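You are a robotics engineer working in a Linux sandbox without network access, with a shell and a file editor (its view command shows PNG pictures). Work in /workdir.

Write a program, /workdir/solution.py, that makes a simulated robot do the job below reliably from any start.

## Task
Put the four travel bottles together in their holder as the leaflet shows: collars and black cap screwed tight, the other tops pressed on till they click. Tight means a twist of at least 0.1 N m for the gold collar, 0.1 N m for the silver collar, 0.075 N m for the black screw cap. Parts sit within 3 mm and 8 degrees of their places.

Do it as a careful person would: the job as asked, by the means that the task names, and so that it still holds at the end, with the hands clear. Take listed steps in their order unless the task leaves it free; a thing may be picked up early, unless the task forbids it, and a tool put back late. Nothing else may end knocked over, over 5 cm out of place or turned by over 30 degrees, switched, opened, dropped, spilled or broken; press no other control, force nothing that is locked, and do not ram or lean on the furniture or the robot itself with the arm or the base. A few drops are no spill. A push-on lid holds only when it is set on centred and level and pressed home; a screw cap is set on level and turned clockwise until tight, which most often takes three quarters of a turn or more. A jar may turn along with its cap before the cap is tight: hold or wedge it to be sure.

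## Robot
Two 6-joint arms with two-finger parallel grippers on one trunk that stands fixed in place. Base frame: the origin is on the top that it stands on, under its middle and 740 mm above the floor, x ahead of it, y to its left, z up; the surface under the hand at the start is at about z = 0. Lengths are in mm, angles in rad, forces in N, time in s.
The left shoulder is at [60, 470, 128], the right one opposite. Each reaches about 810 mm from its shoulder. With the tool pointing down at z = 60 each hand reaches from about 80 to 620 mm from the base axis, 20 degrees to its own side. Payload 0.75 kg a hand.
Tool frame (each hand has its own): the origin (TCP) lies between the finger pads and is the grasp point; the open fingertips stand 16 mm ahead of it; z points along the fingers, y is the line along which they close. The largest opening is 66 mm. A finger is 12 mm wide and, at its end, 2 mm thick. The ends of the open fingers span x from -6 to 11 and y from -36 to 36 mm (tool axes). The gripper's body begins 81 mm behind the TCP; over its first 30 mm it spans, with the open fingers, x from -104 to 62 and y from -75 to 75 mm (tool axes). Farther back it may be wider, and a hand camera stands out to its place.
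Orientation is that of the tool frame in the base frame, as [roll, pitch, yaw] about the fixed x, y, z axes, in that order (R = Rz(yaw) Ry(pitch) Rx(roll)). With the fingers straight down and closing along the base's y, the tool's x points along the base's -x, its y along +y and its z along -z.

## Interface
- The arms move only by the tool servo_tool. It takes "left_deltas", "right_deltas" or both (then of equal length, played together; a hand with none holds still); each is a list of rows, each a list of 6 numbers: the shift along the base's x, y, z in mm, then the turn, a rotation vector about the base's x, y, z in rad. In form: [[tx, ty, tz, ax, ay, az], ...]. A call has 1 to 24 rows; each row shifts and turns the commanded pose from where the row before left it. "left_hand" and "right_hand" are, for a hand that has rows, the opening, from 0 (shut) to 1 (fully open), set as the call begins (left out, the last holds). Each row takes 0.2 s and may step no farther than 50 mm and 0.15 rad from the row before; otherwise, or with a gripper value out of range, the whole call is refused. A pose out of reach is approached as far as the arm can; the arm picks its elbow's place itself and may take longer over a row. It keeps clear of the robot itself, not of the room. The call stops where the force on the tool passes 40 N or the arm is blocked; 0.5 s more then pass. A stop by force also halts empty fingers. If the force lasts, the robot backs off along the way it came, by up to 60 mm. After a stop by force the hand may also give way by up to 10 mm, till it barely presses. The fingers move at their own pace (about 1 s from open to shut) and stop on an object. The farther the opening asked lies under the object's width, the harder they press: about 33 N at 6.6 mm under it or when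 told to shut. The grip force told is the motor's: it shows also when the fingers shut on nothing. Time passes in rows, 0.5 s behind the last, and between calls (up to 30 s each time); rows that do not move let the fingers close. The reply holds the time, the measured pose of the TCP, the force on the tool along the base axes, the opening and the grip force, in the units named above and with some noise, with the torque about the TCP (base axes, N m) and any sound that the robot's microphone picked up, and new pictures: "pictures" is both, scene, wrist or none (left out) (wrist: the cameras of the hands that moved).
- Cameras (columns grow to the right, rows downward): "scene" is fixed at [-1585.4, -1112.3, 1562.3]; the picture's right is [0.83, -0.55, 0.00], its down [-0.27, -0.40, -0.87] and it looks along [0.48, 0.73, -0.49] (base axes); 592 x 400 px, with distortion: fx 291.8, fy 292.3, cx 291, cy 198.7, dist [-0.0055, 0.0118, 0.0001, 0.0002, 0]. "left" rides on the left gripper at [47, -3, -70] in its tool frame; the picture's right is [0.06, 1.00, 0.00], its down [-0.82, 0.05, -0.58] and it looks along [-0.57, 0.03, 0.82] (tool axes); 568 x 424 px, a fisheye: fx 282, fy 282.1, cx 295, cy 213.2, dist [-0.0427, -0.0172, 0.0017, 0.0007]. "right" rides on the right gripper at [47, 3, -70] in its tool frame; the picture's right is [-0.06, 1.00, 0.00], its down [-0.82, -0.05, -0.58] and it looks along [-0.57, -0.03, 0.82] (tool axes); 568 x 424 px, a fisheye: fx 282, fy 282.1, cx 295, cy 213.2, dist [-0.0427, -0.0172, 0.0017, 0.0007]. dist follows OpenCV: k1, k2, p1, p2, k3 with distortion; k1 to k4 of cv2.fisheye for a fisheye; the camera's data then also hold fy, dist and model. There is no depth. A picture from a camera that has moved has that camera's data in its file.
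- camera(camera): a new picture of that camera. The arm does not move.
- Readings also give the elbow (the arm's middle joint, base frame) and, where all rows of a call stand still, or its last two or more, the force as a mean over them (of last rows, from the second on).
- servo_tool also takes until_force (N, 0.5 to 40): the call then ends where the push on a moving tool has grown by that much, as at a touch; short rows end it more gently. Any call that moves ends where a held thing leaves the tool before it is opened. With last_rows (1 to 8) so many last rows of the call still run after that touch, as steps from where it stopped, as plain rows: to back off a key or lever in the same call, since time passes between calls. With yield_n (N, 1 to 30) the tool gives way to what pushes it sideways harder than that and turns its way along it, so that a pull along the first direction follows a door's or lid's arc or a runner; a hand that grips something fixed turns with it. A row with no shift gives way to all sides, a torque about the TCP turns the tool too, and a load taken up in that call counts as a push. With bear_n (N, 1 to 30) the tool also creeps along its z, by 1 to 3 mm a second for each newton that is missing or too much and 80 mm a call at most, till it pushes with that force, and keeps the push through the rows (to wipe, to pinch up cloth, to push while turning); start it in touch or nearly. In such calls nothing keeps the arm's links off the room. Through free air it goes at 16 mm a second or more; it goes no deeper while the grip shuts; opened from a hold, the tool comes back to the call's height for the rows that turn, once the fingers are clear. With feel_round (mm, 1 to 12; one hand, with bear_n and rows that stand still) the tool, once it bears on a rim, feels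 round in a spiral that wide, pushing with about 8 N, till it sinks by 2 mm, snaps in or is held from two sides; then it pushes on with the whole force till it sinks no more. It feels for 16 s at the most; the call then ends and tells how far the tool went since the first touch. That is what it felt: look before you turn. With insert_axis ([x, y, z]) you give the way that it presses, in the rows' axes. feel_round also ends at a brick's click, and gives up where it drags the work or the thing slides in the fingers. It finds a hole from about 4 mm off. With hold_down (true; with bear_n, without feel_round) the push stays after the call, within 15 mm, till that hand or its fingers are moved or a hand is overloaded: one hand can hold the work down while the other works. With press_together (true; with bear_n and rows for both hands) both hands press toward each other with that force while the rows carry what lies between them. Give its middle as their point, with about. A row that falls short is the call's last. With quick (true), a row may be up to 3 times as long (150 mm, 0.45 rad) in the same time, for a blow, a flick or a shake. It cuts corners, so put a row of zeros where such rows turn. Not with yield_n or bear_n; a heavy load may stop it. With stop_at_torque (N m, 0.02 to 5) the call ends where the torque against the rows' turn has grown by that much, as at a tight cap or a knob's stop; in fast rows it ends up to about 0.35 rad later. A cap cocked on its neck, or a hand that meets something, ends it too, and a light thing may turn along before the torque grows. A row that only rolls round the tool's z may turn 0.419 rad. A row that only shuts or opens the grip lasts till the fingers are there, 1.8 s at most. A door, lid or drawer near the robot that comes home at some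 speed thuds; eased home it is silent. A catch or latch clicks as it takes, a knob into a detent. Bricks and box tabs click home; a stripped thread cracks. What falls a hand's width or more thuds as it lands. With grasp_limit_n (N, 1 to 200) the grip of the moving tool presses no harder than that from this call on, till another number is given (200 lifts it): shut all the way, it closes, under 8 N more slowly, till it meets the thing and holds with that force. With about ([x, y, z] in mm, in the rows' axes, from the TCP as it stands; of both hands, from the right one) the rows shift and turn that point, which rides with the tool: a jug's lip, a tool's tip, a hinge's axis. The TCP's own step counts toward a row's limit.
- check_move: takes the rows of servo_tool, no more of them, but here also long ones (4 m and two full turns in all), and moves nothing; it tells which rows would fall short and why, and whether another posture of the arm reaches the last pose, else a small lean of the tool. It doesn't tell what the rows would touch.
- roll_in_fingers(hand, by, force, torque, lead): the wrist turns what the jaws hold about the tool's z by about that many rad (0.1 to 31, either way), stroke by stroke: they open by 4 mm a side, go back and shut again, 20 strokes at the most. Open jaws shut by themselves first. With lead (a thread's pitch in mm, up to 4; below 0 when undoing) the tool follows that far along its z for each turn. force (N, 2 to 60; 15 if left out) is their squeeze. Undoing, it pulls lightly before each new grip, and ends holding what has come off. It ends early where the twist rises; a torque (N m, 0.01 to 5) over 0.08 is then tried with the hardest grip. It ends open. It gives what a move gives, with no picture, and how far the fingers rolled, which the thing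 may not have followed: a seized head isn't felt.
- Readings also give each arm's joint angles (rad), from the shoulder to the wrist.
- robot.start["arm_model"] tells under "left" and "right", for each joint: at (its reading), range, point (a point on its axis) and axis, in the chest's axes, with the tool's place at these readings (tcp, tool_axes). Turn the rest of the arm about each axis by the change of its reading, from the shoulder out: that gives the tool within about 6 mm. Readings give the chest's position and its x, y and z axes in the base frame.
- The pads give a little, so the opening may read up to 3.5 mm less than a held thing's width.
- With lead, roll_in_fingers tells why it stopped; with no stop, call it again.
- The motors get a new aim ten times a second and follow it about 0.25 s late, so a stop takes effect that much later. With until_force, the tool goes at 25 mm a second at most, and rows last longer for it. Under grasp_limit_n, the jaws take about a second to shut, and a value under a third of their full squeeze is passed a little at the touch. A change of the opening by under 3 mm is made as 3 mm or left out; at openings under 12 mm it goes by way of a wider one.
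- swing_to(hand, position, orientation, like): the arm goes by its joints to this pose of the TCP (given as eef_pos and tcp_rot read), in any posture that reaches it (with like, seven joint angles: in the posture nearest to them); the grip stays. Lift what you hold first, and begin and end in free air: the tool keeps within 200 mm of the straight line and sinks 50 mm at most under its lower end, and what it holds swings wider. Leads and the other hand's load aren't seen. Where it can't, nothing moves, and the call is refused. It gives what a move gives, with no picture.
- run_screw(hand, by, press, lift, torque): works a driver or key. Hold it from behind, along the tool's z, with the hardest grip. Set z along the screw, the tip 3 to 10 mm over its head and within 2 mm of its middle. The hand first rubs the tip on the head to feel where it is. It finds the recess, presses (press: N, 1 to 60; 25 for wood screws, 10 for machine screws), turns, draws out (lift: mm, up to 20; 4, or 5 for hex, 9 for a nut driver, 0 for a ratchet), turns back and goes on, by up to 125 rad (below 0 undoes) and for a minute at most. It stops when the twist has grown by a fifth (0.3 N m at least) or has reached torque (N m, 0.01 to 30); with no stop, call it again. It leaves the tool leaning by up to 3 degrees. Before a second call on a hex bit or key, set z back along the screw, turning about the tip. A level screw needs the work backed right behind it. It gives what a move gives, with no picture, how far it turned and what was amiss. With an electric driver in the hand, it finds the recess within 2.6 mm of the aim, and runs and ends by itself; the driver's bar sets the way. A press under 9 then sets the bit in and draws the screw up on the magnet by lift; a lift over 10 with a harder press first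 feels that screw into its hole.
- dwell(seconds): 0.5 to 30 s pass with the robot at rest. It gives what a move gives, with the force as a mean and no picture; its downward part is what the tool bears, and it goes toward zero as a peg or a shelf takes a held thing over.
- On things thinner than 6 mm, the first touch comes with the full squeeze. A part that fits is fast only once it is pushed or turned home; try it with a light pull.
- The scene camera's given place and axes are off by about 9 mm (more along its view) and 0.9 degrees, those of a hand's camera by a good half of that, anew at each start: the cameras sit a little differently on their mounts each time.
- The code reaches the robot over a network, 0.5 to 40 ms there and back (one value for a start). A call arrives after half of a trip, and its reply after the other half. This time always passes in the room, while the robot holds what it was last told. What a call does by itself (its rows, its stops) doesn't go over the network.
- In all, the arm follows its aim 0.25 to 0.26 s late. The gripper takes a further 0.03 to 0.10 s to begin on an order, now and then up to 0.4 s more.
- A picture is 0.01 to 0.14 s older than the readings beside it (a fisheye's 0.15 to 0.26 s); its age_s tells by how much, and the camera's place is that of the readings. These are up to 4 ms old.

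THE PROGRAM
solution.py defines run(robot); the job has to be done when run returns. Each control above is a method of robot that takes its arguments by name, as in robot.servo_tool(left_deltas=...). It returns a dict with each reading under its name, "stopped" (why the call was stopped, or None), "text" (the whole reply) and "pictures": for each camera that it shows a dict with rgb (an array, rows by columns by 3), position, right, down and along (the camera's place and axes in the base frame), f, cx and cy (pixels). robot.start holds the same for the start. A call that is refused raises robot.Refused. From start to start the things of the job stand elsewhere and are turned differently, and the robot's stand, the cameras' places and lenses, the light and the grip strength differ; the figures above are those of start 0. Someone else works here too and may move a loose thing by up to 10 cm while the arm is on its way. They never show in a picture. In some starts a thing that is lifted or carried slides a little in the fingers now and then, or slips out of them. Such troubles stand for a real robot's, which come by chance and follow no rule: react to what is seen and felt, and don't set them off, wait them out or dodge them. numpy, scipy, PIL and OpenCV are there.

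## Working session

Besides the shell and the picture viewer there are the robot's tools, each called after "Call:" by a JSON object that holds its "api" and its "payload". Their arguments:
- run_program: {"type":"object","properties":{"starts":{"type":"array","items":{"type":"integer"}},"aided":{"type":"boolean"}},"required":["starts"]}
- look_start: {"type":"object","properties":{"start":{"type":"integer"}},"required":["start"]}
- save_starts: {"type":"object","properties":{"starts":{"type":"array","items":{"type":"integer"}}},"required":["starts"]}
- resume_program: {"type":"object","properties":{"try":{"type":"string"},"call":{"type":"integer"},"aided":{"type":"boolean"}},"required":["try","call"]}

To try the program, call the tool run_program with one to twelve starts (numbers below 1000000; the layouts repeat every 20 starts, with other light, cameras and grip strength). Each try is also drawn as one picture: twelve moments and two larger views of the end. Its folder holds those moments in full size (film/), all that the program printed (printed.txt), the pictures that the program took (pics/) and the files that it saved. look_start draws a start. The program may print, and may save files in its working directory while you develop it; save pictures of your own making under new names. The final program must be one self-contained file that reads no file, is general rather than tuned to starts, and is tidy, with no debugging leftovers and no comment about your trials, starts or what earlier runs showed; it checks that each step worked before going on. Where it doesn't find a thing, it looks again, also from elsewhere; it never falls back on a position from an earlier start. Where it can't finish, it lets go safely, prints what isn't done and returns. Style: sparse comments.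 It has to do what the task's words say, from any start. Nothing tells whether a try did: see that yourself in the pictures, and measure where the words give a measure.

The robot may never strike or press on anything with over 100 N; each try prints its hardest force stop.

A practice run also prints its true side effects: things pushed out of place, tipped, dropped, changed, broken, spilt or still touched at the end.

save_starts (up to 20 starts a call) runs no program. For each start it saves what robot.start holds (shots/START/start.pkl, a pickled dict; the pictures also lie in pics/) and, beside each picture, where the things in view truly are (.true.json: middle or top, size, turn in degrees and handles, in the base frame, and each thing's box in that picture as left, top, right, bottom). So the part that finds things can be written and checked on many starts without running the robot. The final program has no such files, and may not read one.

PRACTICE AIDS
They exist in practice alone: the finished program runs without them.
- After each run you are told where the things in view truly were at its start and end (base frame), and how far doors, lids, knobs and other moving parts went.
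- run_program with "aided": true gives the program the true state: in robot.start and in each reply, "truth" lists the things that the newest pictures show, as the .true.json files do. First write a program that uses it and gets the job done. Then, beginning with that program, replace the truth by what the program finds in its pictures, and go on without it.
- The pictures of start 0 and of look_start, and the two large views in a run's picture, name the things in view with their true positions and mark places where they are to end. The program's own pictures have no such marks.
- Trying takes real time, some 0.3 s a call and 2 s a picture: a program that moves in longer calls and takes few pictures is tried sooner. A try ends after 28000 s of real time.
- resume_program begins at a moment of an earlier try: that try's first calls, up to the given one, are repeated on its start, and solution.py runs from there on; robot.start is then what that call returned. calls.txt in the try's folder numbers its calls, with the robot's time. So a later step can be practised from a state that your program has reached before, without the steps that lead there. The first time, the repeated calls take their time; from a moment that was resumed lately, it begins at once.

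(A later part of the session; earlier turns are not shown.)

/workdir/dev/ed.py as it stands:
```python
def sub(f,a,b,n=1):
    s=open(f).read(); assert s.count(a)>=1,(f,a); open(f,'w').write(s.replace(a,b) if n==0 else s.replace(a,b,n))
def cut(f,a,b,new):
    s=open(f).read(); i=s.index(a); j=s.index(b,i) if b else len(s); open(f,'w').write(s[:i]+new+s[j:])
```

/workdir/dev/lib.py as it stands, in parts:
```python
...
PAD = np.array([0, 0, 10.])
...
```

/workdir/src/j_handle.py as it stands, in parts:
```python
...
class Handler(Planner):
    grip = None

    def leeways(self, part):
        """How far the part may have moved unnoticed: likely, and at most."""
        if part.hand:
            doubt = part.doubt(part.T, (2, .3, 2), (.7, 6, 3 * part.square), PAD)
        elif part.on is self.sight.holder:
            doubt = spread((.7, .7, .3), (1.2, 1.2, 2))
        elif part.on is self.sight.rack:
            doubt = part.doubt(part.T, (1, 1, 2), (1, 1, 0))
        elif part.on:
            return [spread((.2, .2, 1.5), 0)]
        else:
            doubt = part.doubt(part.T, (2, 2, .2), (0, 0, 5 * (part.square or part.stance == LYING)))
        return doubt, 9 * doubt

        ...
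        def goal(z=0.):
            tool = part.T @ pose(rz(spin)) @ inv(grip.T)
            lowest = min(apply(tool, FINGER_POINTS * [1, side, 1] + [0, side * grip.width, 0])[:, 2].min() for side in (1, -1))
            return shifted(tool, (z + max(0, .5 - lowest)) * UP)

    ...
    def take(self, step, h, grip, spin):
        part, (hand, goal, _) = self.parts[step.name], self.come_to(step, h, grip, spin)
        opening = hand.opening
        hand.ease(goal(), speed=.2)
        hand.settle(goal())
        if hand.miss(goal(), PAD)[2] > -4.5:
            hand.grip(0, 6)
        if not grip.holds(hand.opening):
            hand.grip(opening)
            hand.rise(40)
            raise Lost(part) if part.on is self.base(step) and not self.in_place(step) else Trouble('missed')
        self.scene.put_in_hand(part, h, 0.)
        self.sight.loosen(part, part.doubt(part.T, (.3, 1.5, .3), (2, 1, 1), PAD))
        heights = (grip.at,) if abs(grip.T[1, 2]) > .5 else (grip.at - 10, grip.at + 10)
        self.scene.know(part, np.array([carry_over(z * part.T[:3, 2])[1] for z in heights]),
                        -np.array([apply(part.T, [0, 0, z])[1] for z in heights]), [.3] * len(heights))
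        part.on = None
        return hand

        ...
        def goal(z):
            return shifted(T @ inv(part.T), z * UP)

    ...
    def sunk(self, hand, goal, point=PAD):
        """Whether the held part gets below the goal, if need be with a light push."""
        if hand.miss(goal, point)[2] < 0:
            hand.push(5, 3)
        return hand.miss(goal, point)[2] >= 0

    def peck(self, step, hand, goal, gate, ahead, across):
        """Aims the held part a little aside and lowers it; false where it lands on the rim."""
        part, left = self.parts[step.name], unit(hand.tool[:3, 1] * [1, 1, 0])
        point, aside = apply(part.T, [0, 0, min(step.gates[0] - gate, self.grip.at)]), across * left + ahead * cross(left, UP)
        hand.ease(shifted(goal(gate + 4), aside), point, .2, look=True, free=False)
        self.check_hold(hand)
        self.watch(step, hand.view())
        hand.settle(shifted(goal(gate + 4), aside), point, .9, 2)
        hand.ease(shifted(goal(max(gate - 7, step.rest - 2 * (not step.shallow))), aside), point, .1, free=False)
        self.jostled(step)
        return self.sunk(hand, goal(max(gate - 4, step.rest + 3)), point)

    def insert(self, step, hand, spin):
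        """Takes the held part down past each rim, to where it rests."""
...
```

```bash
cd /workdir && python - <<'E'
import sys; sys.path.insert(0,'dev')
from ed import *
sub('src/j_handle.py',"(.7, 6, 3 * part.square), PAD)","(.7, 6 if self.bumped else 1.2, 3 * part.square), PAD)")
sub('src/j_handle.py',"    grip = None\n","    grip, bumped = None, False\n")
sub('src/j_handle.py',"""        return self.sunk(hand, goal(max(gate - 4, step.rest + 3)), point)
""","""        self.bumped = not self.sunk(hand, goal(max(gate - 4, step.rest + 3)), point)
        return not self.bumped
""")
sub('src/j_handle.py',"""        part.on = None
        return hand""","""        part.on, self.bumped = None, False
        return hand""")
E
grep -h "MOVED.*\(leaflet\|perfume\)" runs/0[23]*/out.txt /dev/null -H | cut -c1-170; head -40 runs/034_start180/calls.txt | tail -16; sed -n 1,8p runs/034_start180/out.txt | cut -c1-200; grep -E "^(2[3-9]|30) " runs/034_start180/ctl.txt | cut -c1-200; ls runs/*/calls.pkl | tr '\n' ' '
```

```text
runs/020_start40/out.txt:   MOVED 12 perfume box [670.0, -490.0, 63.0] [670.0, -568.0, 63.0] -89.0 -92.0 0
runs/020_start40/out.txt:   MOVED 12 perfume box [670.0, -568.0, 63.0] [670.0, -646.0, 55.0] -92.0 -88.0 0
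runs/020_start40/out.txt:   MOVED 13 perfume box [670.0, -646.0, 55.0] [670.0, -490.0, 63.0] -88.0 -89.0 0
runs/020_start40/out.txt:   MOVED 13 perfume box [670.0, -490.0, 63.0] [670.0, -568.0, 63.0] -89.0 -92.0 0
runs/020_start40/out.txt:   MOVED 16 perfume box [670.0, -568.0, 63.0] [670.0, 734.0, 63.0] -92.0 -88.0 0
runs/020_start40/out.txt:   MOVED 85 perfume box [670.0, 734.0, 63.0] [670.0, -490.0, 63.0] -88.0 -89.0 0
runs/020_start40/out.txt:   MOVED 128 perfume box [670.0, -490.0, 63.0] [670.0, -568.0, 63.0] -89.0 -92.0 0
runs/020_start40/out.txt:   MOVED 128 perfume box [670.0, -568.0, 63.0] [670.0, -646.0, 55.0] -92.0 -88.0 0
runs/020_start40/out.txt:   MOVED 129 perfume box [670.0, -646.0, 55.0] [670.0, -490.0, 63.0] -88.0 -89.0 0
runs/020_start40/out.txt:   MOVED 129 perfume box [670.0, -490.0, 63.0] [670.0, -568.0, 63.0] -89.0 -92.0 0
runs/020_start40/out.txt:   MOVED 129 perfume box [670.0, -568.0, 63.0] [670.0, -646.0, 55.0] -92.0 -88.0 0
runs/020_start40/out.txt:   MOVED 130 perfume box [670.0, -646.0, 55.0] [670.0, -490.0, 63.0] -88.0 -89.0 0
runs/020_start40/out.txt:   MOVED 130 perfume box [670.0, -490.0, 63.0] [670.0, -568.0, 63.0] -89.0 -92.0 0
runs/020_start40/out.txt:   MOVED 130 perfume box [670.0, -568.0, 63.0] [670.0, -646.0, 55.0] -92.0 -88.0 0
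runs/020_start40/out.txt:   MOVED 131 perfume box [670.0, -646.0, 55.0] [670.0, -490.0, 63.0] -88.0 -89.0 0
runs/020_start40/out.txt:   MOVED 131 perfume box [670.0, -490.0, 63.0] [670.0, -568.0, 63.0] -89.0 -92.0 0
runs/020_start40/out.txt:   MOVED 131 perfume box [670.0, -568.0, 63.0] [670.0, -646.0, 55.0] -92.0 -88.0 0
runs/020_start40/out.txt:   MOVED 132 perfume box [670.0, -646.0, 55.0] [670.0, -490.0, 63.0] -88.0 -89.0 0
runs/020_start40/out.txt:   MOVED 132 perfume box [670.0, -490.0, 63.0] [670.0, -568.0, 63.0] -89.0 -92.0 0
runs/020_start40/out.txt:   MOVED 132 perfume box [670.0, -568.0, 63.0] [670.0, -646.0, 55.0] -92.0 -88.0 0
runs/020_start40/out.txt:   MOVED 133 perfume box [670.0, -646.0, 55.0] [670.0, -490.0, 63.0] -88.0 -89.0 0
runs/020_start40/out.txt:   MOVED 133 perfume box [670.0, -490.0, 63.0] [670.0, -568.0, 63.0] -89.0 -92.0 0
runs/020_start40/out.txt:   MOVED 133 perfume box [670.0, -568.0, 63.0] [670.0, -646.0, 55.0] -92.0 -88.0 0
runs/020_start40/out.txt:   MOVED 153 perfume box [670.0, -646.0, 55.0] [670.0, -490.0, 63.0] -88.0 -89.0 0
runs/020_start40/out.txt:   MOVED 153 perfume box [670.0, -490.0, 63.0] [670.0, -568.0, 63.0] -89.0 -92.0 0
runs/020_start40/out.txt:   MOVED 153 perfume box [670.0, -568.0, 63.0] [670.0, -646.0, 55.0] -92.0 -88.0 0
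runs/020_start40/out.txt:   MOVED 154 perfume box [670.0, -646.0, 55.0] [670.0, -490.0, 63.0] -88.0 -89.0 0
runs/020_start40/out.txt:   MOVED 154 perfume box [670.0, -490.0, 63.0] [670.0, -568.0, 63.0] -89.0 -92.0 0
runs/020_start40/out.txt:   MOVED 154 perfume box [670.0, -568.0, 63.0] [670.0, -646.0, 55.0] -92.0 -88.0 0
runs/020_start40/out.txt:   MOVED 155 perfume box [670.0, -646.0, 55.0] [670.0, -490.0, 63.0] -88.0 -89.0 0
runs/020_start40/out.txt:   MOVED 155 perfume box [670.0, -490.0, 63.0] [670.0, -568.0, 63.0] -89.0 -92.0 0
runs/020_start40/out.txt:   MOVED 155 perfume box [670.0, -568.0, 63.0] [670.0, -646.0, 55.0] -92.0 -88.0 0
runs/020_start40/out.txt:   MOVED 156 perfume box [670.0, -646.0, 55.0] [670.0, -490.0, 63.0] -88.0 -89.0 0
runs/020_start40/out.txt:   MOVED 156 perfume box [670.0, -490.0, 63.0] [670.0, -568.0, 63.0] -89.0 -92.0 0
runs/020_start40/out.txt:   MOVED 156 perfume box [670.0, -568.0, 63.0] [670.0, -646.0, 55.0] -92.0 -88.0 0
runs/020_start40/out.txt:   MOVED 157 perfume box [670.0, -646.0, 55.0] [670.0, -490.0, 63.0] -88.0 -89.0 0
runs/020_start40/out.txt:   MOVED 157 perfume box [670.0, -490.0, 63.0] [670.0, -568.0, 63.0] -89.0 -92.0 0
runs/020_start40/out.txt:   MOVED 157 perfume box [670.0, -568.0, 63.0] [670.0, -646.0, 55.0] -92.0 -88.0 0
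runs/020_start40/out.txt:   MOVED 171 perfume box [670.0, -646.0, 55.0] [670.0, -490.0, 63.0] -88.0 -89.0 0
runs/020_start40/out.txt:   MOVED 171 perfume box [670.0, -490.0, 63.0] [670.0, -568.0, 63.0] -89.0 -92.0 0
runs/020_start40/out.txt:   MOVED 172 perfume box [670.0, -568.0, 63.0] [670.0, -490.0, 63.0] -92.0 -89.0 0
runs/020_start40/out.txt:   MOVED 172 perfume box [670.0, -490.0, 63.0] [670.0, -568.0, 63.0] -89.0 -92.0 0
runs/020_start40/out.txt:   MOVED 172 perfume box [670.0, -568.0, 63.0] [670.0, -646.0, 55.0] -92.0 -88.0 0
runs/020_start40/out.txt:   MOVED 173 perfume box [670.0, -646.0, 55.0] [670.0, -490.0, 63.0] -88.0 -89.0 0
runs/020_start40/out.txt:   MOVED 173 perfume box [670.0, -490.0, 63.0] [670.0, -568.0, 63.0] -89.0 -92.0 0
runs/020_start40/out.txt:   MOVED 173 perfume box [670.0, -568.0, 63.0] [670.0, -646.0, 55.0] -92.0 -88.0 0
runs/020_start40/out.txt:   MOVED 174 perfume box [670.0, -646.0, 55.0] [670.0, -490.0, 63.0] -88.0 -89.0 0
runs/020_start40/out.txt:   MOVED 174 perfume box [670.0, -490.0, 63.0] [670.0, -568.0, 63.0] -89.0 -92.0 0
runs/020_start40/out.txt:   MOVED 174 perfume box [670.0, -568.0, 63.0] [670.0, -646.0, 55.0] -92.0 -88.0 0
runs/020_start40/out.txt:   MOVED 175 perfume box [670.0, -646.0, 55.0] [670.0, -490.0, 63.0] -88.0 -89.0 0
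runs/020_start40/out.txt:   MOVED 175 perfume box [670.0, -490.0, 63.0] [670.0, -568.0, 63.0] -89.0 -92.0 0
runs/020_start40/out.txt:   MOVED 175 perfume box [670.0, -568.0, 63.0] [670.0, -646.0, 55.0] -92.0 -88.0 0
runs/020_start40/out.txt:   MOVED 176 perfume box [670.0, -646.0, 55.0] [670.0, -490.0, 63.0] -88.0 -89.0 0
runs/020_start40/out.txt:   MOVED 176 perfume box [670.0, -490.0, 63.0] [670.0, -568.0, 63.0] -89.0 -92.0 0
runs/020_start40/out.txt:   MOVED 176 perfume box [670.0, -568.0, 63.0] [670.0, -646.0, 55.0] -92.0 -88.0 0
runs/020_start40/out.txt:   MOVED 177 perfume box [670.0, -646.0, 55.0] [670.0, -490.0, 63.0] -88.0 -89.0 0
runs/020_start40/out.txt:   MOVED 546 perfume box [670.0, -490.0, 63.0] [670.0, -568.0, 63.0] -89.0 -92.0 0
runs/020_start40/out.txt:   MOVED 546 perfume box [670.0, -568.0, 63.0] [670.0, -646.0, 55.0] -92.0 -88.0 0
runs/020_start40/out.txt:   MOVED 547 perfume box [670.0, -646.0, 55.0] [670.0, -490.0, 63.0] -88.0 -89.0 0
runs/020_start40/out.txt:   MOVED 547 perfume box [670.0, -490.0, 63.0] [670.0, -568.0, 63.0] -89.0 -92.0 0
runs/020_start40/out.txt:   MOVED 547 perfume box [670.0, -568.0, 63.0] [670.0, -646.0, 55.0] -92.0 -88.0 0
runs/020_start40/out.txt:   MOVED 548 perfume box [670.0, -646.0, 55.0] [670.0, -490.0, 63.0] -88.0 -89.0 0
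runs/020_start40/out.txt:   MOVED 548 perfume box [670.0, -490.0, 63.0] [670.0, -568.0, 63.0] -89.0 -92.0 0
runs/020_start40/out.txt:   MOVED 548 perfume box [670.0, -568.0, 63.0] [670.0, -646.0, 55.0] -92.0 -88.0 0
runs/020_start40/out.txt:   MOVED 549 perfume box [670.0, -646.0, 55.0] [670.0, -490.0, 63.0] -88.0 -89.0 0
runs/020_start40/out.txt:   MOVED 549 perfume box [670.0, -490.0, 63.0] [670.0, -568.0, 63.0] -89.0 -92.0 0
runs/020_start40/out.txt:   MOVED 549 perfume box [670.0, -568.0, 63.0] [670.0, -646.0, 55.0] -92.0 -88.0 0
runs/020_start40/out.txt:   MOVED 550 perfume box [670.0, -646.0, 55.0] [670.0, -490.0, 63.0] -88.0 -89.0 0
runs/020_start40/out.txt:   MOVED 550 perfume box [670.0, -490.0, 63.0] [670.0, -568.0, 63.0] -89.0 -92.0 0
runs/020_start40/out.txt:   MOVED 550 perfume box [670.0, -568.0, 63.0] [670.0, -646.0, 55.0] -92.0 -88.0 0
runs/020_start40/out.txt:   MOVED 551 perfume box [670.0, -646.0, 55.0] [670.0, -490.0, 63.0] -88.0 -89.0 0
runs/020_start40/out.txt:   MOVED 551 perfume box [670.0, -490.0, 63.0] [670.0, -568.0, 63.0] -89.0 -92.0 0
runs/020_start40/out.txt:   MOVED 551 perfume box [670.0, -568.0, 63.0] [670.0, -646.0, 55.0] -92.0 -88.0 0
runs/020_start40/out.txt:   MOVED 552 perfume box [670.0, -646.0, 55.0] [670.0, -490.0, 63.0] -88.0 -89.0 0
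runs/020_start40/out.txt:   MOVED 552 perfume box [670.0, -490.0, 63.0] [670.0, -568.0, 63.0] -89.0 -92.0 0
runs/020_start40/out.txt:   MOVED 552 perfume box [670.0, -568.0, 63.0] [670.0, -646.0, 55.0] -92.0 -88.0 0
runs/020_start40/out.txt:   MOVED 553 perfume box [670.0, -646.0, 55.0] [670.0, -490.0, 63.0] -88.0 -89.0 0
runs/020_start40/out.txt:   MOVED 553 perfume box [670.0, -490.0, 63.0] [670.0, -568.0, 63.0] -89.0 -92.0 0
runs/020_start40/out.txt:   MOVED 553 perfume box [670.0, -568.0, 63.0] [670.0, -646.0, 55.0] -92.0 -88.0 0
runs/020_start40/out.txt:   MOVED 554 perfume box [670.0, -646.0, 55.0] [670.0, -490.0, 63.0] -88.0 -89.0 0
runs/020_start40/out.txt:   MOVED 554 perfume box [670.0, -490.0, 63.0] [670.0, -568.0, 63.0] -89.0 -92.0 0
runs/020_start40/out.txt:   MOVED 554 perfume box [670.0, -568.0, 63.0] [670.0, -646.0, 55.0] -92.0 -88.0 0
runs/020_start40/out.txt:   MOVED 555 perfume box [670.0, -646.0, 55.0] [670.0, -490.0, 63.0] -88.0 -89.0 0
runs/020_start40/out.txt:   MOVED 555 perfume box [670.0, -490.0, 63.0] [670.0, -568.0, 63.0] -89.0 -92.0 0
runs/020_start40/out.txt:   MOVED 555 perfume box [670.0, -568.0, 63.0] [670.0, -646.0, 55.0] -92.0 -88.0 0
runs/020_start40/out.txt:   MOVED 556 perfume box [670.0, -646.0, 55.0] [670.0, -490.0, 63.0] -88.0 -89.0 0
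runs/020_start40/out.txt:   MOVED 556 perfume box [670.0, -490.0, 63.0] [670.0, -568.0, 63.0] -89.0 -92.0 0
runs/020_start40/out.txt:   MOVED 556 perfume box [670.0, -568.0, 63.0] [670.0, -646.0, 55.0] -92.0 -88.0 0
runs/020_start40/out.txt:   MOVED 557 perfume box [670.0, -646.0, 55.0] [670.0, -490.0, 63.0] -88.0 -89.0 0
runs/020_start40/out.txt:   MOVED 557 perfume box [670.0, -490.0, 63.0] [670.0, -568.0, 63.0] -89.0 -92.0 0
runs/020_start40/out.txt:   MOVED 557 perfume box [670.0, -568.0, 63.0] [670.0, -646.0, 55.0] -92.0 -88.0 0
runs/020_start40/out.txt:   MOVED 558 perfume box [670.0, -646.0, 55.0] [670.0, -490.0, 63.0] -88.0 -89.0 0
runs/020_start40/out.txt:   MOVED 558 perfume box [670.0, -490.0, 63.0] [670.0, -568.0, 63.0] -89.0 -92.0 0
runs/020_start40/out.txt:   MOVED 558 perfume box [670.0, -568.0, 63.0] [670.0, -646.0, 55.0] -92.0 -88.0 0
runs/020_start40/out.txt:   MOVED 559 perfume box [670.0, -646.0, 55.0] [670.0, -490.0, 63.0] -88.0 -89.0 0
runs/020_start40/out.txt:   MOVED 559 perfume box [670.0, -490.0, 63.0] [670.0, -568.0, 63.0] -89.0 -92.0 0
runs/020_start40/out.txt:   MOVED 559 perfume box [670.0, -568.0, 63.0] [670.0, -646.0, 55.0] -92.0 -88.0 0
runs/020_start40/out.txt:   MOVED 560 perfume box [670.0, -646.0, 55.0] [670.0, -490.0, 63.0] -88.0 -89.0 0
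runs/020_start40/out.txt:   MOVED 560 perfume box [670.0, -490.0, 63.0] [670.0, -568.0, 63.0] -89.0 -92.0 0
runs/020_start40/out.txt:   MOVED 560 perfume box [670.0, -568.0, 63.0] [670.0, -646.0, 55.0] -92.0 -88.0 0
runs/020_start40/out.txt:   MOVED 561 perfume box [670.0, -646.0, 55.0] [670.0, -490.0, 63.0] -88.0 -89.0 0
runs/020_start40/out.txt:   MOVED 561 perfume box [670.0, -490.0, 63.0] [670.0, -568.0, 63.0] -89.0 -92.0 0
runs/020_start40/out.txt:   MOVED 561 perfume box [670.0, -568.0, 63.0] [670.0, -646.0, 55.0] -92.0 -88.0 0
runs/020_start40/out.txt:   MOVED 562 perfume box [670.0, -646.0, 55.0] [670.0, -490.0, 63.0] -88.0 -89.0 0
runs/020_start40/out.txt:   MOVED 562 perfume box [670.0, -490.0, 63.0] [670.0, -568.0, 63.0] -89.0 -92.0 0
runs/020_start40/out.txt:   MOVED 562 perfume box [670.0, -568.0, 63.0] [670.0, -646.0, 55.0] -92.0 -88.0 0
runs/020_start40/out.txt:   MOVED 563 perfume box [670.0, -646.0, 55.0] [670.0, -490.0, 63.0] -88.0 -89.0 0
runs/020_start40/out.txt:   MOVED 563 perfume box [670.0, -490.0, 63.0] [670.0, -568.0, 63.0] -89.0 -92.0 0
runs/020_start40/out.txt:   MOVED 563 perfume box [670.0, -568.0, 63.0] [670.0, -646.0, 55.0] -92.0 -88.0 0
runs/020_start40/out.txt:   MOVED 564 perfume box [670.0, -646.0, 55.0] [670.0, -490.0, 63.0] -88.0 -89.0 0
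runs/020_start40/out.txt:   MOVED 564 perfume box [670.0, -490.0, 63.0] [670.0, -568.0, 63.0] -89.0 -92.0 0
runs/020_start40/out.txt:   MOVED 564 perfume box [670.0, -568.0, 63.0] [670.0, -646.0, 55.0] -92.0 -88.0 0
runs/020_start40/out.txt:   MOVED 565 perfume box [670.0, -646.0, 55.0] [670.0, -490.0, 63.0] -88.0 -89.0 0
runs/020_start40/out.txt:   MOVED 565 perfume box [670.0, -490.0, 63.0] [670.0, -568.0, 63.0] -89.0 -92.0 0
runs/020_start40/out.txt:   MOVED 565 perfume box [670.0, -568.0, 63.0] [670.0, -646.0, 55.0] -92.0 -88.0 0
runs/020_start40/out.txt:   MOVED 566 perfume box [670.0, -646.0, 55.0] [670.0, -490.0, 63.0] -88.0 -89.0 0
runs/020_start40/out.txt:   MOVED 566 perfume box [670.0, -490.0, 63.0] [670.0, -568.0, 63.0] -89.0 -92.0 0
runs/020_start40/out.txt:   MOVED 566 perfume box [670.0, -568.0, 63.0] [670.0, -646.0, 55.0] -92.0 -88.0 0
runs/020_start40/out.txt:   MOVED 567 perfume box [670.0, -646.0, 55.0] [670.0, -490.0, 63.0] -88.0 -89.0 0
runs/020_start40/out.txt:   MOVED 567 perfume box [670.0, -490.0, 63.0] [670.0, -568.0, 63.0] -89.0 -92.0 0
runs/020_start40/out.txt:   MOVED 567 perfume box [670.0, -568.0, 63.0] [670.0, -646.0, 55.0] -92.0 -88.0 0
runs/020_start40/out.txt:   MOVED 568 perfume box [670.0, -646.0, 55.0] [670.0, -490.0, 63.0] -88.0 -89.0 0
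runs/020_start40/out.txt:   MOVED 568 perfume box [670.0, -490.0, 63.0] [670.0, -568.0, 63.0] -89.0 -92.0 0
runs/020_start40/out.txt:   MOVED 568 perfume box [670.0, -568.0, 63.0] [670.0, -646.0, 55.0] -92.0 -88.0 0
runs/020_start40/out.txt:   MOVED 569 perfume box [670.0, -646.0, 55.0] [670.0, -490.0, 63.0] -88.0 -89.0 0
runs/020_start40/out.txt:   MOVED 569 perfume box [670.0, -490.0, 63.0] [670.0, -568.0, 63.0] -89.0 -92.0 0
runs/020_start40/out.txt:   MOVED 569 perfume box [670.0, -568.0, 63.0] [670.0, -646.0, 55.0] -92.0 -88.0 0
runs/020_start40/out.txt:   MOVED 570 perfume box [670.0, -646.0, 55.0] [670.0, -490.0, 63.0] -88.0 -89.0 0
runs/020_start40/out.txt:   MOVED 570 perfume box [670.0, -490.0, 63.0] [670.0, -568.0, 63.0] -89.0 -92.0 0
runs/020_start40/out.txt:   MOVED 570 perfume box [670.0, -568.0, 63.0] [670.0, -646.0, 55.0] -92.0 -88.0 0
runs/020_start40/out.txt:   MOVED 571 perfume box [670.0, -646.0, 55.0] [670.0, -490.0, 63.0] -88.0 -89.0 0
runs/020_start40/out.txt:   MOVED 571 perfume box [670.0, -490.0, 63.0] [670.0, -568.0, 63.0] -89.0 -92.0 0
runs/020_start40/out.txt:   MOVED 571 perfume box [670.0, -568.0, 63.0] [670.0, -646.0, 55.0] -92.0 -88.0 0
runs/020_start40/out.txt:   MOVED 572 perfume box [670.0, -646.0, 55.0] [670.0, -490.0, 63.0] -88.0 -89.0 0
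runs/020_start40/out.txt:   MOVED 572 perfume box [670.0, -490.0, 63.0] [670.0, -568.0, 63.0] -89.0 -92.0 0
runs/020_start40/out.txt:   MOVED 572 perfume box [670.0, -568.0, 63.0] [670.0, -646.0, 55.0] -92.0 -88.0 0
runs/020_start40/out.txt:   MOVED 573 perfume box [670.0, -646.0, 55.0] [670.0, -490.0, 63.0] -88.0 -89.0 0
runs/020_start40/out.txt:   MOVED 573 perfume box [670.0, -490.0, 63.0] [670.0, -568.0, 63.0] -89.0 -92.0 0
runs/020_start40/out.txt:   MOVED 573 perfume box [670.0, -568.0, 63.0] [670.0, -646.0, 55.0] -92.0 -88.0 0
< truncated lines 140-1999 >
...2.0 0
runs/020_start58/out.txt:   MOVED 578 perfume box [570.0, -518.0, 63.0] [570.0, -596.0, 55.0] -92.0 -88.0 0
runs/020_start58/out.txt:   MOVED 579 perfume box [570.0, -596.0, 55.0] [570.0, -440.0, 63.0] -88.0 -89.0 0
runs/020_start58/out.txt:   MOVED 579 perfume box [570.0, -440.0, 63.0] [570.0, -518.0, 63.0] -89.0 -92.0 0
runs/020_start58/out.txt:   MOVED 579 perfume box [570.0, -518.0, 63.0] [570.0, -596.0, 55.0] -92.0 -88.0 0
runs/020_start58/out.txt:   MOVED 580 perfume box [570.0, -596.0, 55.0] [570.0, -440.0, 63.0] -88.0 -89.0 0
runs/020_start58/out.txt:   MOVED 580 perfume box [570.0, -440.0, 63.0] [570.0, -518.0, 63.0] -89.0 -92.0 0
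runs/020_start58/out.txt:   MOVED 580 perfume box [570.0, -518.0, 63.0] [570.0, -596.0, 55.0] -92.0 -88.0 0
runs/020_start58/out.txt:   MOVED 581 perfume box [570.0, -596.0, 55.0] [570.0, -440.0, 63.0] -88.0 -89.0 0
runs/020_start58/out.txt:   MOVED 581 perfume box [570.0, -440.0, 63.0] [570.0, -518.0, 63.0] -89.0 -92.0 0
runs/020_start58/out.txt:   MOVED 581 perfume box [570.0, -518.0, 63.0] [570.0, -596.0, 55.0] -92.0 -88.0 0
runs/020_start58/out.txt:   MOVED 582 perfume box [570.0, -596.0, 55.0] [570.0, -440.0, 63.0] -88.0 -89.0 0
runs/020_start58/out.txt:   MOVED 582 perfume box [570.0, -440.0, 63.0] [570.0, -518.0, 63.0] -89.0 -92.0 0
runs/020_start58/out.txt:   MOVED 582 perfume box [570.0, -518.0, 63.0] [570.0, -596.0, 55.0] -92.0 -88.0 0
runs/020_start58/out.txt:   MOVED 583 perfume box [570.0, -596.0, 55.0] [570.0, -440.0, 63.0] -88.0 -89.0 0
runs/020_start58/out.txt:   MOVED 583 perfume box [570.0, -440.0, 63.0] [570.0, -518.0, 63.0] -89.0 -92.0 0
runs/020_start58/out.txt:   MOVED 583 perfume box [570.0, -518.0, 63.0] [570.0, -596.0, 55.0] -92.0 -88.0 0
runs/020_start58/out.txt:   MOVED 584 perfume box [570.0, -596.0, 55.0] [570.0, -440.0, 63.0] -88.0 -89.0 0
runs/020_start58/out.txt:   MOVED 584 perfume box [570.0, -440.0, 63.0] [570.0, -518.0, 63.0] -89.0 -92.0 0
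runs/020_start58/out.txt:   MOVED 584 perfume box [570.0, -518.0, 63.0] [570.0, -596.0, 55.0] -92.0 -88.0 0
runs/020_start58/out.txt:   MOVED 585 perfume box [570.0, -596.0, 55.0] [570.0, -440.0, 63.0] -88.0 -89.0 0
runs/020_start58/out.txt:   MOVED 585 perfume box [570.0, -440.0, 63.0] [570.0, -518.0, 63.0] -89.0 -92.0 0
runs/020_start58/out.txt:   MOVED 585 perfume box [570.0, -518.0, 63.0] [570.0, -596.0, 55.0] -92.0 -88.0 0
runs/020_start58/out.txt:   MOVED 586 perfume box [570.0, -596.0, 55.0] [570.0, -440.0, 63.0] -88.0 -89.0 0
runs/020_start58/out.txt:   MOVED 586 perfume box [570.0, -440.0, 63.0] [570.0, -518.0, 63.0] -89.0 -92.0 0
runs/020_start58/out.txt:   MOVED 586 perfume box [570.0, -518.0, 63.0] [570.0, -596.0, 55.0] -92.0 -88.0 0
runs/020_start58/out.txt:   MOVED 587 perfume box [570.0, -596.0, 55.0] [570.0, -440.0, 63.0] -88.0 -89.0 0
runs/020_start58/out.txt:   MOVED 587 perfume box [570.0, -440.0, 63.0] [570.0, -518.0, 63.0] -89.0 -92.0 0
runs/020_start58/out.txt:   MOVED 587 perfume box [570.0, -518.0, 63.0] [570.0, -596.0, 55.0] -92.0 -88.0 0
runs/020_start58/out.txt:   MOVED 588 perfume box [570.0, -596.0, 55.0] [570.0, -440.0, 63.0] -88.0 -89.0 0
runs/020_start58/out.txt:   MOVED 588 perfume box [570.0, -440.0, 63.0] [570.0, -518.0, 63.0] -89.0 -92.0 0
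runs/020_start58/out.txt:   MOVED 588 perfume box [570.0, -518.0, 63.0] [570.0, -596.0, 55.0] -92.0 -88.0 0
runs/020_start58/out.txt:   MOVED 589 perfume box [570.0, -596.0, 55.0] [570.0, -440.0, 63.0] -88.0 -89.0 0
runs/020_start58/out.txt:   MOVED 589 perfume box [570.0, -440.0, 63.0] [570.0, -518.0, 63.0] -89.0 -92.0 0
runs/020_start58/out.txt:   MOVED 589 perfume box [570.0, -518.0, 63.0] [570.0, -596.0, 55.0] -92.0 -88.0 0
runs/020_start58/out.txt:   MOVED 590 perfume box [570.0, -596.0, 55.0] [570.0, -440.0, 63.0] -88.0 -89.0 0
runs/020_start58/out.txt:   MOVED 590 perfume box [570.0, -440.0, 63.0] [570.0, -518.0, 63.0] -89.0 -92.0 0
runs/020_start58/out.txt:   MOVED 590 perfume box [570.0, -518.0, 63.0] [570.0, -596.0, 55.0] -92.0 -88.0 0
runs/020_start58/out.txt:   MOVED 591 perfume box [570.0, -596.0, 55.0] [570.0, -440.0, 63.0] -88.0 -89.0 0
runs/020_start58/out.txt:   MOVED 591 perfume box [570.0, -440.0, 63.0] [570.0, -518.0, 63.0] -89.0 -92.0 0
runs/020_start58/out.txt:   MOVED 591 perfume box [570.0, -518.0, 63.0] [570.0, -596.0, 55.0] -92.0 -88.0 0
runs/020_start58/out.txt:   MOVED 592 perfume box [570.0, -596.0, 55.0] [570.0, -440.0, 63.0] -88.0 -89.0 0
runs/020_start58/out.txt:   MOVED 592 perfume box [570.0, -440.0, 63.0] [570.0, -518.0, 63.0] -89.0 -92.0 0
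runs/020_start58/out.txt:   MOVED 592 perfume box [570.0, -518.0, 63.0] [570.0, -596.0, 55.0] -92.0 -88.0 0
runs/020_start58/out.txt:   MOVED 593 perfume box [570.0, -596.0, 55.0] [570.0, -440.0, 63.0] -88.0 -89.0 0
runs/020_start58/out.txt:   MOVED 593 perfume box [570.0, -440.0, 63.0] [570.0, -518.0, 63.0] -89.0 -92.0 0
runs/020_start58/out.txt:   MOVED 593 perfume box [570.0, -518.0, 63.0] [570.0, -596.0, 55.0] -92.0 -88.0 0
runs/020_start58/out.txt:   MOVED 594 perfume box [570.0, -596.0, 55.0] [570.0, -440.0, 63.0] -88.0 -89.0 0
runs/020_start58/out.txt:   MOVED 594 perfume box [570.0, -440.0, 63.0] [570.0, -518.0, 63.0] -89.0 -92.0 0
runs/020_start58/out.txt:   MOVED 594 perfume box [570.0, -518.0, 63.0] [570.0, -596.0, 55.0] -92.0 -88.0 0
runs/020_start58/out.txt:   MOVED 595 perfume box [570.0, -596.0, 55.0] [570.0, -440.0, 63.0] -88.0 -89.0 0
runs/020_start58/out.txt:   MOVED 595 perfume box [570.0, -440.0, 63.0] [570.0, -518.0, 63.0] -89.0 -92.0 0
runs/020_start58/out.txt:   MOVED 595 perfume box [570.0, -518.0, 63.0] [570.0, -596.0, 55.0] -92.0 -88.0 0
runs/020_start58/out.txt:   MOVED 596 perfume box [570.0, -596.0, 55.0] [570.0, -440.0, 63.0] -88.0 -89.0 0
runs/020_start58/out.txt:   MOVED 596 perfume box [570.0, -440.0, 63.0] [570.0, -518.0, 63.0] -89.0 -92.0 0
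runs/020_start58/out.txt:   MOVED 596 perfume box [570.0, -518.0, 63.0] [570.0, -596.0, 55.0] -92.0 -88.0 0
runs/020_start58/out.txt:   MOVED 597 perfume box [570.0, -596.0, 55.0] [570.0, -440.0, 63.0] -88.0 -89.0 0
runs/020_start58/out.txt:   MOVED 597 perfume box [570.0, -440.0, 63.0] [570.0, -518.0, 63.0] -89.0 -92.0 0
runs/020_start58/out.txt:   MOVED 597 perfume box [570.0, -518.0, 63.0] [570.0, -596.0, 55.0] -92.0 -88.0 0
runs/020_start59/out.txt:   MOVED 5 perfume box [620.0, -390.0, 63.0] [620.0, -468.0, 63.0] -89.0 -92.0 0
runs/020_start59/out.txt:   MOVED 5 perfume box [620.0, -468.0, 63.0] [620.0, -546.0, 55.0] -92.0 -88.0 0
runs/020_start59/out.txt:   MOVED 6 perfume box [620.0, -546.0, 55.0] [620.0, -468.0, 63.0] -88.0 -92.0 0
runs/020_start59/out.txt:   MOVED 6 perfume box [620.0, -468.0, 63.0] [620.0, -546.0, 55.0] -92.0 -88.0 0
runs/020_start59/out.txt:   MOVED 6 perfume box [620.0, -546.0, 55.0] [620.0, -390.0, 63.0] -88.0 -89.0 0
runs/020_start59/out.txt:   MOVED 7 perfume box [620.0, -390.0, 63.0] [620.0, -468.0, 63.0] -89.0 -92.0 0
runs/020_start59/out.txt:   MOVED 7 perfume box [620.0, -468.0, 63.0] [620.0, -546.0, 55.0] -92.0 -88.0 0
runs/020_start59/out.txt:   MOVED 8 perfume box [620.0, -546.0, 55.0] [620.0, -468.0, 63.0] -88.0 -92.0 0
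runs/020_start59/out.txt:   MOVED 8 perfume box [620.0, -468.0, 63.0] [620.0, -546.0, 55.0] -92.0 -88.0 0
runs/020_start59/out.txt:   MOVED 8 perfume box [620.0, -546.0, 55.0] [620.0, -390.0, 63.0] -88.0 -89.0 0
runs/020_start59/out.txt:   MOVED 9 perfume box [620.0, -390.0, 63.0] [620.0, -468.0, 63.0] -89.0 -92.0 0
runs/020_start59/out.txt:   MOVED 9 perfume box [620.0, -468.0, 63.0] [620.0, -546.0, 55.0] -92.0 -88.0 0
runs/020_start59/out.txt:   MOVED 10 perfume box [620.0, -546.0, 55.0] [620.0, -468.0, 63.0] -88.0 -92.0 0
runs/020_start59/out.txt:   MOVED 10 perfume box [620.0, -468.0, 63.0] [620.0, -546.0, 55.0] -92.0 -88.0 0
runs/020_start59/out.txt:   MOVED 10 perfume box [620.0, -546.0, 55.0] [620.0, -390.0, 63.0] -88.0 -89.0 0
runs/020_start59/out.txt:   MOVED 11 perfume box [620.0, -390.0, 63.0] [620.0, -468.0, 63.0] -89.0 -92.0 0
runs/020_start59/out.txt:   MOVED 11 perfume box [620.0, -468.0, 63.0] [620.0, -546.0, 55.0] -92.0 -88.0 0
runs/020_start59/out.txt:   MOVED 11 perfume box [620.0, -546.0, 55.0] [620.0, -390.0, 63.0] -88.0 -89.0 0
runs/020_start59/out.txt:   MOVED 15 perfume box [620.0, -390.0, 63.0] [620.0, -468.0, 63.0] -89.0 -92.0 0
runs/020_start59/out.txt:   MOVED 16 perfume box [620.0, -468.0, 63.0] [620.0, -546.0, 55.0] -92.0 -88.0 0
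runs/020_start59/out.txt:   MOVED 17 perfume box [620.0, -546.0, 55.0] [620.0, -468.0, 63.0] -88.0 -92.0 0
runs/020_start59/out.txt:   MOVED 18 perfume box [620.0, -468.0, 63.0] [620.0, -546.0, 55.0] -92.0 -88.0 0
runs/020_start59/out.txt:   MOVED 18 perfume box [620.0, -546.0, 55.0] [620.0, -390.0, 63.0] -88.0 -89.0 0
runs/020_start59/out.txt:   MOVED 19 perfume box [620.0, -390.0, 63.0] [620.0, -468.0, 63.0] -89.0 -92.0 0
runs/020_start59/out.txt:   MOVED 19 perfume box [620.0, -468.0, 63.0] [620.0, -546.0, 55.0] -92.0 -88.0 0
runs/020_start59/out.txt:   MOVED 20 perfume box [620.0, -546.0, 55.0] [620.0, -468.0, 63.0] -88.0 -92.0 0
runs/020_start59/out.txt:   MOVED 20 perfume box [620.0, -468.0, 63.0] [620.0, -546.0, 55.0] -92.0 -88.0 0
runs/020_start59/out.txt:   MOVED 21 perfume box [620.0, -546.0, 55.0] [620.0, -468.0, 63.0] -88.0 -92.0 0
runs/020_start59/out.txt:   MOVED 21 perfume box [620.0, -468.0, 63.0] [620.0, -546.0, 55.0] -92.0 -88.0 0
runs/020_start59/out.txt:   MOVED 25 perfume box [620.0, -546.0, 55.0] [620.0, -390.0, 63.0] -88.0 -89.0 0
runs/020_start59/out.txt:   MOVED 25 perfume box [620.0, -390.0, 63.0] [620.0, -468.0, 63.0] -89.0 -92.0 0
runs/020_start59/out.txt:   MOVED 25 perfume box [620.0, -468.0, 63.0] [620.0, -546.0, 55.0] -92.0 -88.0 0
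runs/020_start59/out.txt:   MOVED 26 perfume box [620.0, -546.0, 55.0] [620.0, -468.0, 63.0] -88.0 -92.0 0
runs/020_start59/out.txt:   MOVED 26 perfume box [620.0, -468.0, 63.0] [620.0, -546.0, 55.0] -92.0 -88.0 0
runs/020_start59/out.txt:   MOVED 26 perfume box [620.0, -546.0, 55.0] [620.0, -390.0, 63.0] -88.0 -89.0 0
runs/020_start59/out.txt:   MOVED 27 perfume box [620.0, -390.0, 63.0] [620.0, -468.0, 63.0] -89.0 -92.0 0
runs/020_start59/out.txt:   MOVED 27 perfume box [620.0, -468.0, 63.0] [620.0, -546.0, 55.0] -92.0 -88.0 0
runs/020_start59/out.txt:   MOVED 27 perfume box [620.0, -546.0, 55.0] [620.0, -390.0, 63.0] -88.0 -89.0 0
runs/020_start59/out.txt:   MOVED 28 perfume box [620.0, -390.0, 63.0] [620.0, -468.0, 63.0] -89.0 -92.0 0
runs/020_start59/out.txt:   MOVED 28 perfume box [620.0, -468.0, 63.0] [620.0, -546.0, 55.0] -92.0 -88.0 0
runs/020_start59/out.txt:   MOVED 28 perfume box [620.0, -546.0, 55.0] [620.0, -390.0, 63.0] -88.0 -89.0 0
runs/020_start59/out.txt:   MOVED 29 perfume box [620.0, -390.0, 63.0] [620.0, -468.0, 63.0] -89.0 -92.0 0
runs/020_start59/out.txt:   MOVED 29 perfume box [620.0, -468.0, 63.0] [620.0, -546.0, 55.0] -92.0 -88.0 0
runs/020_start59/out.txt:   MOVED 29 perfume box [620.0, -546.0, 55.0] [620.0, -390.0, 63.0] -88.0 -89.0 0
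runs/020_start59/out.txt:   MOVED 30 perfume box [620.0, -390.0, 63.0] [620.0, -468.0, 63.0] -89.0 -92.0 0
runs/020_start59/out.txt:   MOVED 30 perfume box [620.0, -468.0, 63.0] [620.0, -546.0, 55.0] -92.0 -88.0 0
runs/020_start59/out.txt:   MOVED 30 perfume box [620.0, -546.0, 55.0] [620.0, -390.0, 63.0] -88.0 -89.0 0
runs/020_start59/out.txt:   MOVED 31 perfume box [620.0, -390.0, 63.0] [620.0, -468.0, 63.0] -89.0 -92.0 0
runs/020_start59/out.txt:   MOVED 31 perfume box [620.0, -468.0, 63.0] [620.0, -546.0, 55.0] -92.0 -88.0 0
runs/020_start59/out.txt:   MOVED 31 perfume box [620.0, -546.0, 55.0] [620.0, -390.0, 63.0] -88.0 -89.0 0
runs/031_start101/out.txt:   MOVED 102 bottle leaflet [604.0, -15.0, 133.0] [609.0, -13.0, 133.0] -89.0 -87.0 0
runs/034_start180/out.txt:   MOVED 29 bottle leaflet [599.0, -80.0, 133.0] [600.0, -76.0, 133.0] -90.0 -89.0 0
25 73.4 s servo_tool
26 76.1 s servo_tool
27 88.4 s servo_tool
28 91.8 s servo_tool
29 96.9 s servo_tool
30 98.3 s servo_tool
31 99.6 s servo_tool
32 101.7 s servo_tool
33 103.2 s servo_tool
34 106.7 s servo_tool
35 108.1 s servo_tool
36 109.5 s servo_tool
37 110.8 s servo_tool
38 111.7 s servo_tool
39 113.6 s servo_tool
40 115.3 s servo_tool
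[28 92s]   found gold collar 0.84 [556 -344 z-0 tilt0] (553 -352 z0 yaw139 tilt0)
[28 92s] stock [290. -73.] True 94 92 91 93 87 84 94 93 87 93 83 92 91 88
[28 92s] spray bottle take right 15 [425 -8 z0 tilt0] (425 -16 z0 yaw166 tilt0)
   MOVED 29 bottle leaflet [599.0, -80.0, 133.0] [600.0, -76.0, 133.0] -90.0 -89.0 0
[40 115s]   left  [ 0.   0.4 -0. ] (290 10 z8 yaw-179 tilt0) None
[40 115s] dropper bottle take right 0 [234 20 z-0 tilt0] (235 13 z0 yaw124 tilt0)
[52 137s]   left  [-0.1  0.  -0. ] (290 -55 z8 yaw90 tilt0) None
[52 137s] roller bottle take right 0 [358 -79 z0 tilt0] (357 -87 z0 yaw-92 tilt0)
23 l 9 1 mv [ 361  278 -424   73  307  175] err [ 2 -2  2  0 -1  3] mm [-0.7 -0.4  0.3] lead [ 4 11 -8  2  2  1] play [ 4.8 10.   7.   1.9  2.   4. ]
24 l 12 1 mv [ -177  -684   914  -111     8 -1057] err [ 1 -1  0 -4  2  0] mm [-0.1  0.6  0.2] lead [-6 -9  7  0  1 -4] play [4.9 9.9 7.  1.8 1.9 4. ]
25 l 14 1 mv [ 427 -298  175  362  -26 1680] err [ 4  0 -4  3  0  6] mm [-0.9 -1.   1.3] lead [  3 -10   9   1  -2   0] play [ 4.7 10.   7.   1.6  2.   3.7]
26 l 10 1 mv [ 413   10   64  -57 -338 1065] err [-3  7 -1  2  5 -6] mm [ 0.4 -0.  -1.4] lead [ 5  4  8 -3 -5  6] play [4.7 9.4 7.2 1.8 2.2 3.8]
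27 l 13 1 mv [-1505   -35  -137  -195   340 -2355] err [ 6 -7  4  0 -2  8] mm [-1.  -1.1  0.1] lead [ -7  -5 -10  -2   3  -8] play [4.8 9.  7.5 1.9 2.3 4. ]
28 r 13 1 mv [ 270 1158 -806   32 -248  294] err [-3 -7  6  1 -3 -4] mm [-0.3 -1.5  1.8] lead [  6  14 -11   1   0   8] play [4.8 9.2 7.4 2.3 1.4 5.8]
29 r 16 1 mv [ 677   71 -172  -59 -237 -128] err [ 2 -2  1  0 -3  0] mm [-0.6  0.9  1.1] lead [ 4 11  6 -3  0  7] play [4.8 9.3 7.4 2.3 1.3 5.8]
30 r 3 1 mv [ -1  12  38  -1 -45   4] err [ 1  1 -6  1  9  0] mm [-0.7  0.1  0.8] lead [-1  9 11 -1 -8  5] play [4.7 9.2 7.9 2.3 1.5 5.7]
runs/007_start0/calls.pkl runs/007_start1/calls.pkl runs/007_start2/calls.pkl runs/007_start3/calls.pkl runs/007_start4/calls.pkl runs/007_start5/calls.pkl runs/007_start6/calls.pkl runs/007_start7/calls.pkl runs/007_start8/calls.pkl runs/007_start9/calls.pkl runs/008_start0/calls.pkl runs/010_start0/calls.pkl runs/010_start14/calls.pkl runs/011_start0/calls.pkl runs/012_start0/calls.pkl runs/013_start0/calls.pkl runs/015_start12/calls.pkl runs/015_start7/calls.pkl runs/018_start20/calls.pkl runs/018_start21/calls.pkl runs/018_start22/calls.pkl runs/018_start23/calls.pkl runs/018_start24/calls.pkl runs/018_start25/calls.pkl runs/018_start26/calls.pkl runs/018_start27/calls.pkl runs/018_start29/calls.pkl runs/018_start30/calls.pkl runs/019_start31/calls.pkl runs/019_start33/calls.pkl runs/019_start35/calls.pkl runs/019_start36/calls.pkl runs/019_start38/calls.pkl runs/019_start39/calls.pkl runs/020_start41/calls.pkl runs/020_start49/calls.pkl runs/020_start51/calls.pkl runs/020_start59/calls.pkl 
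```

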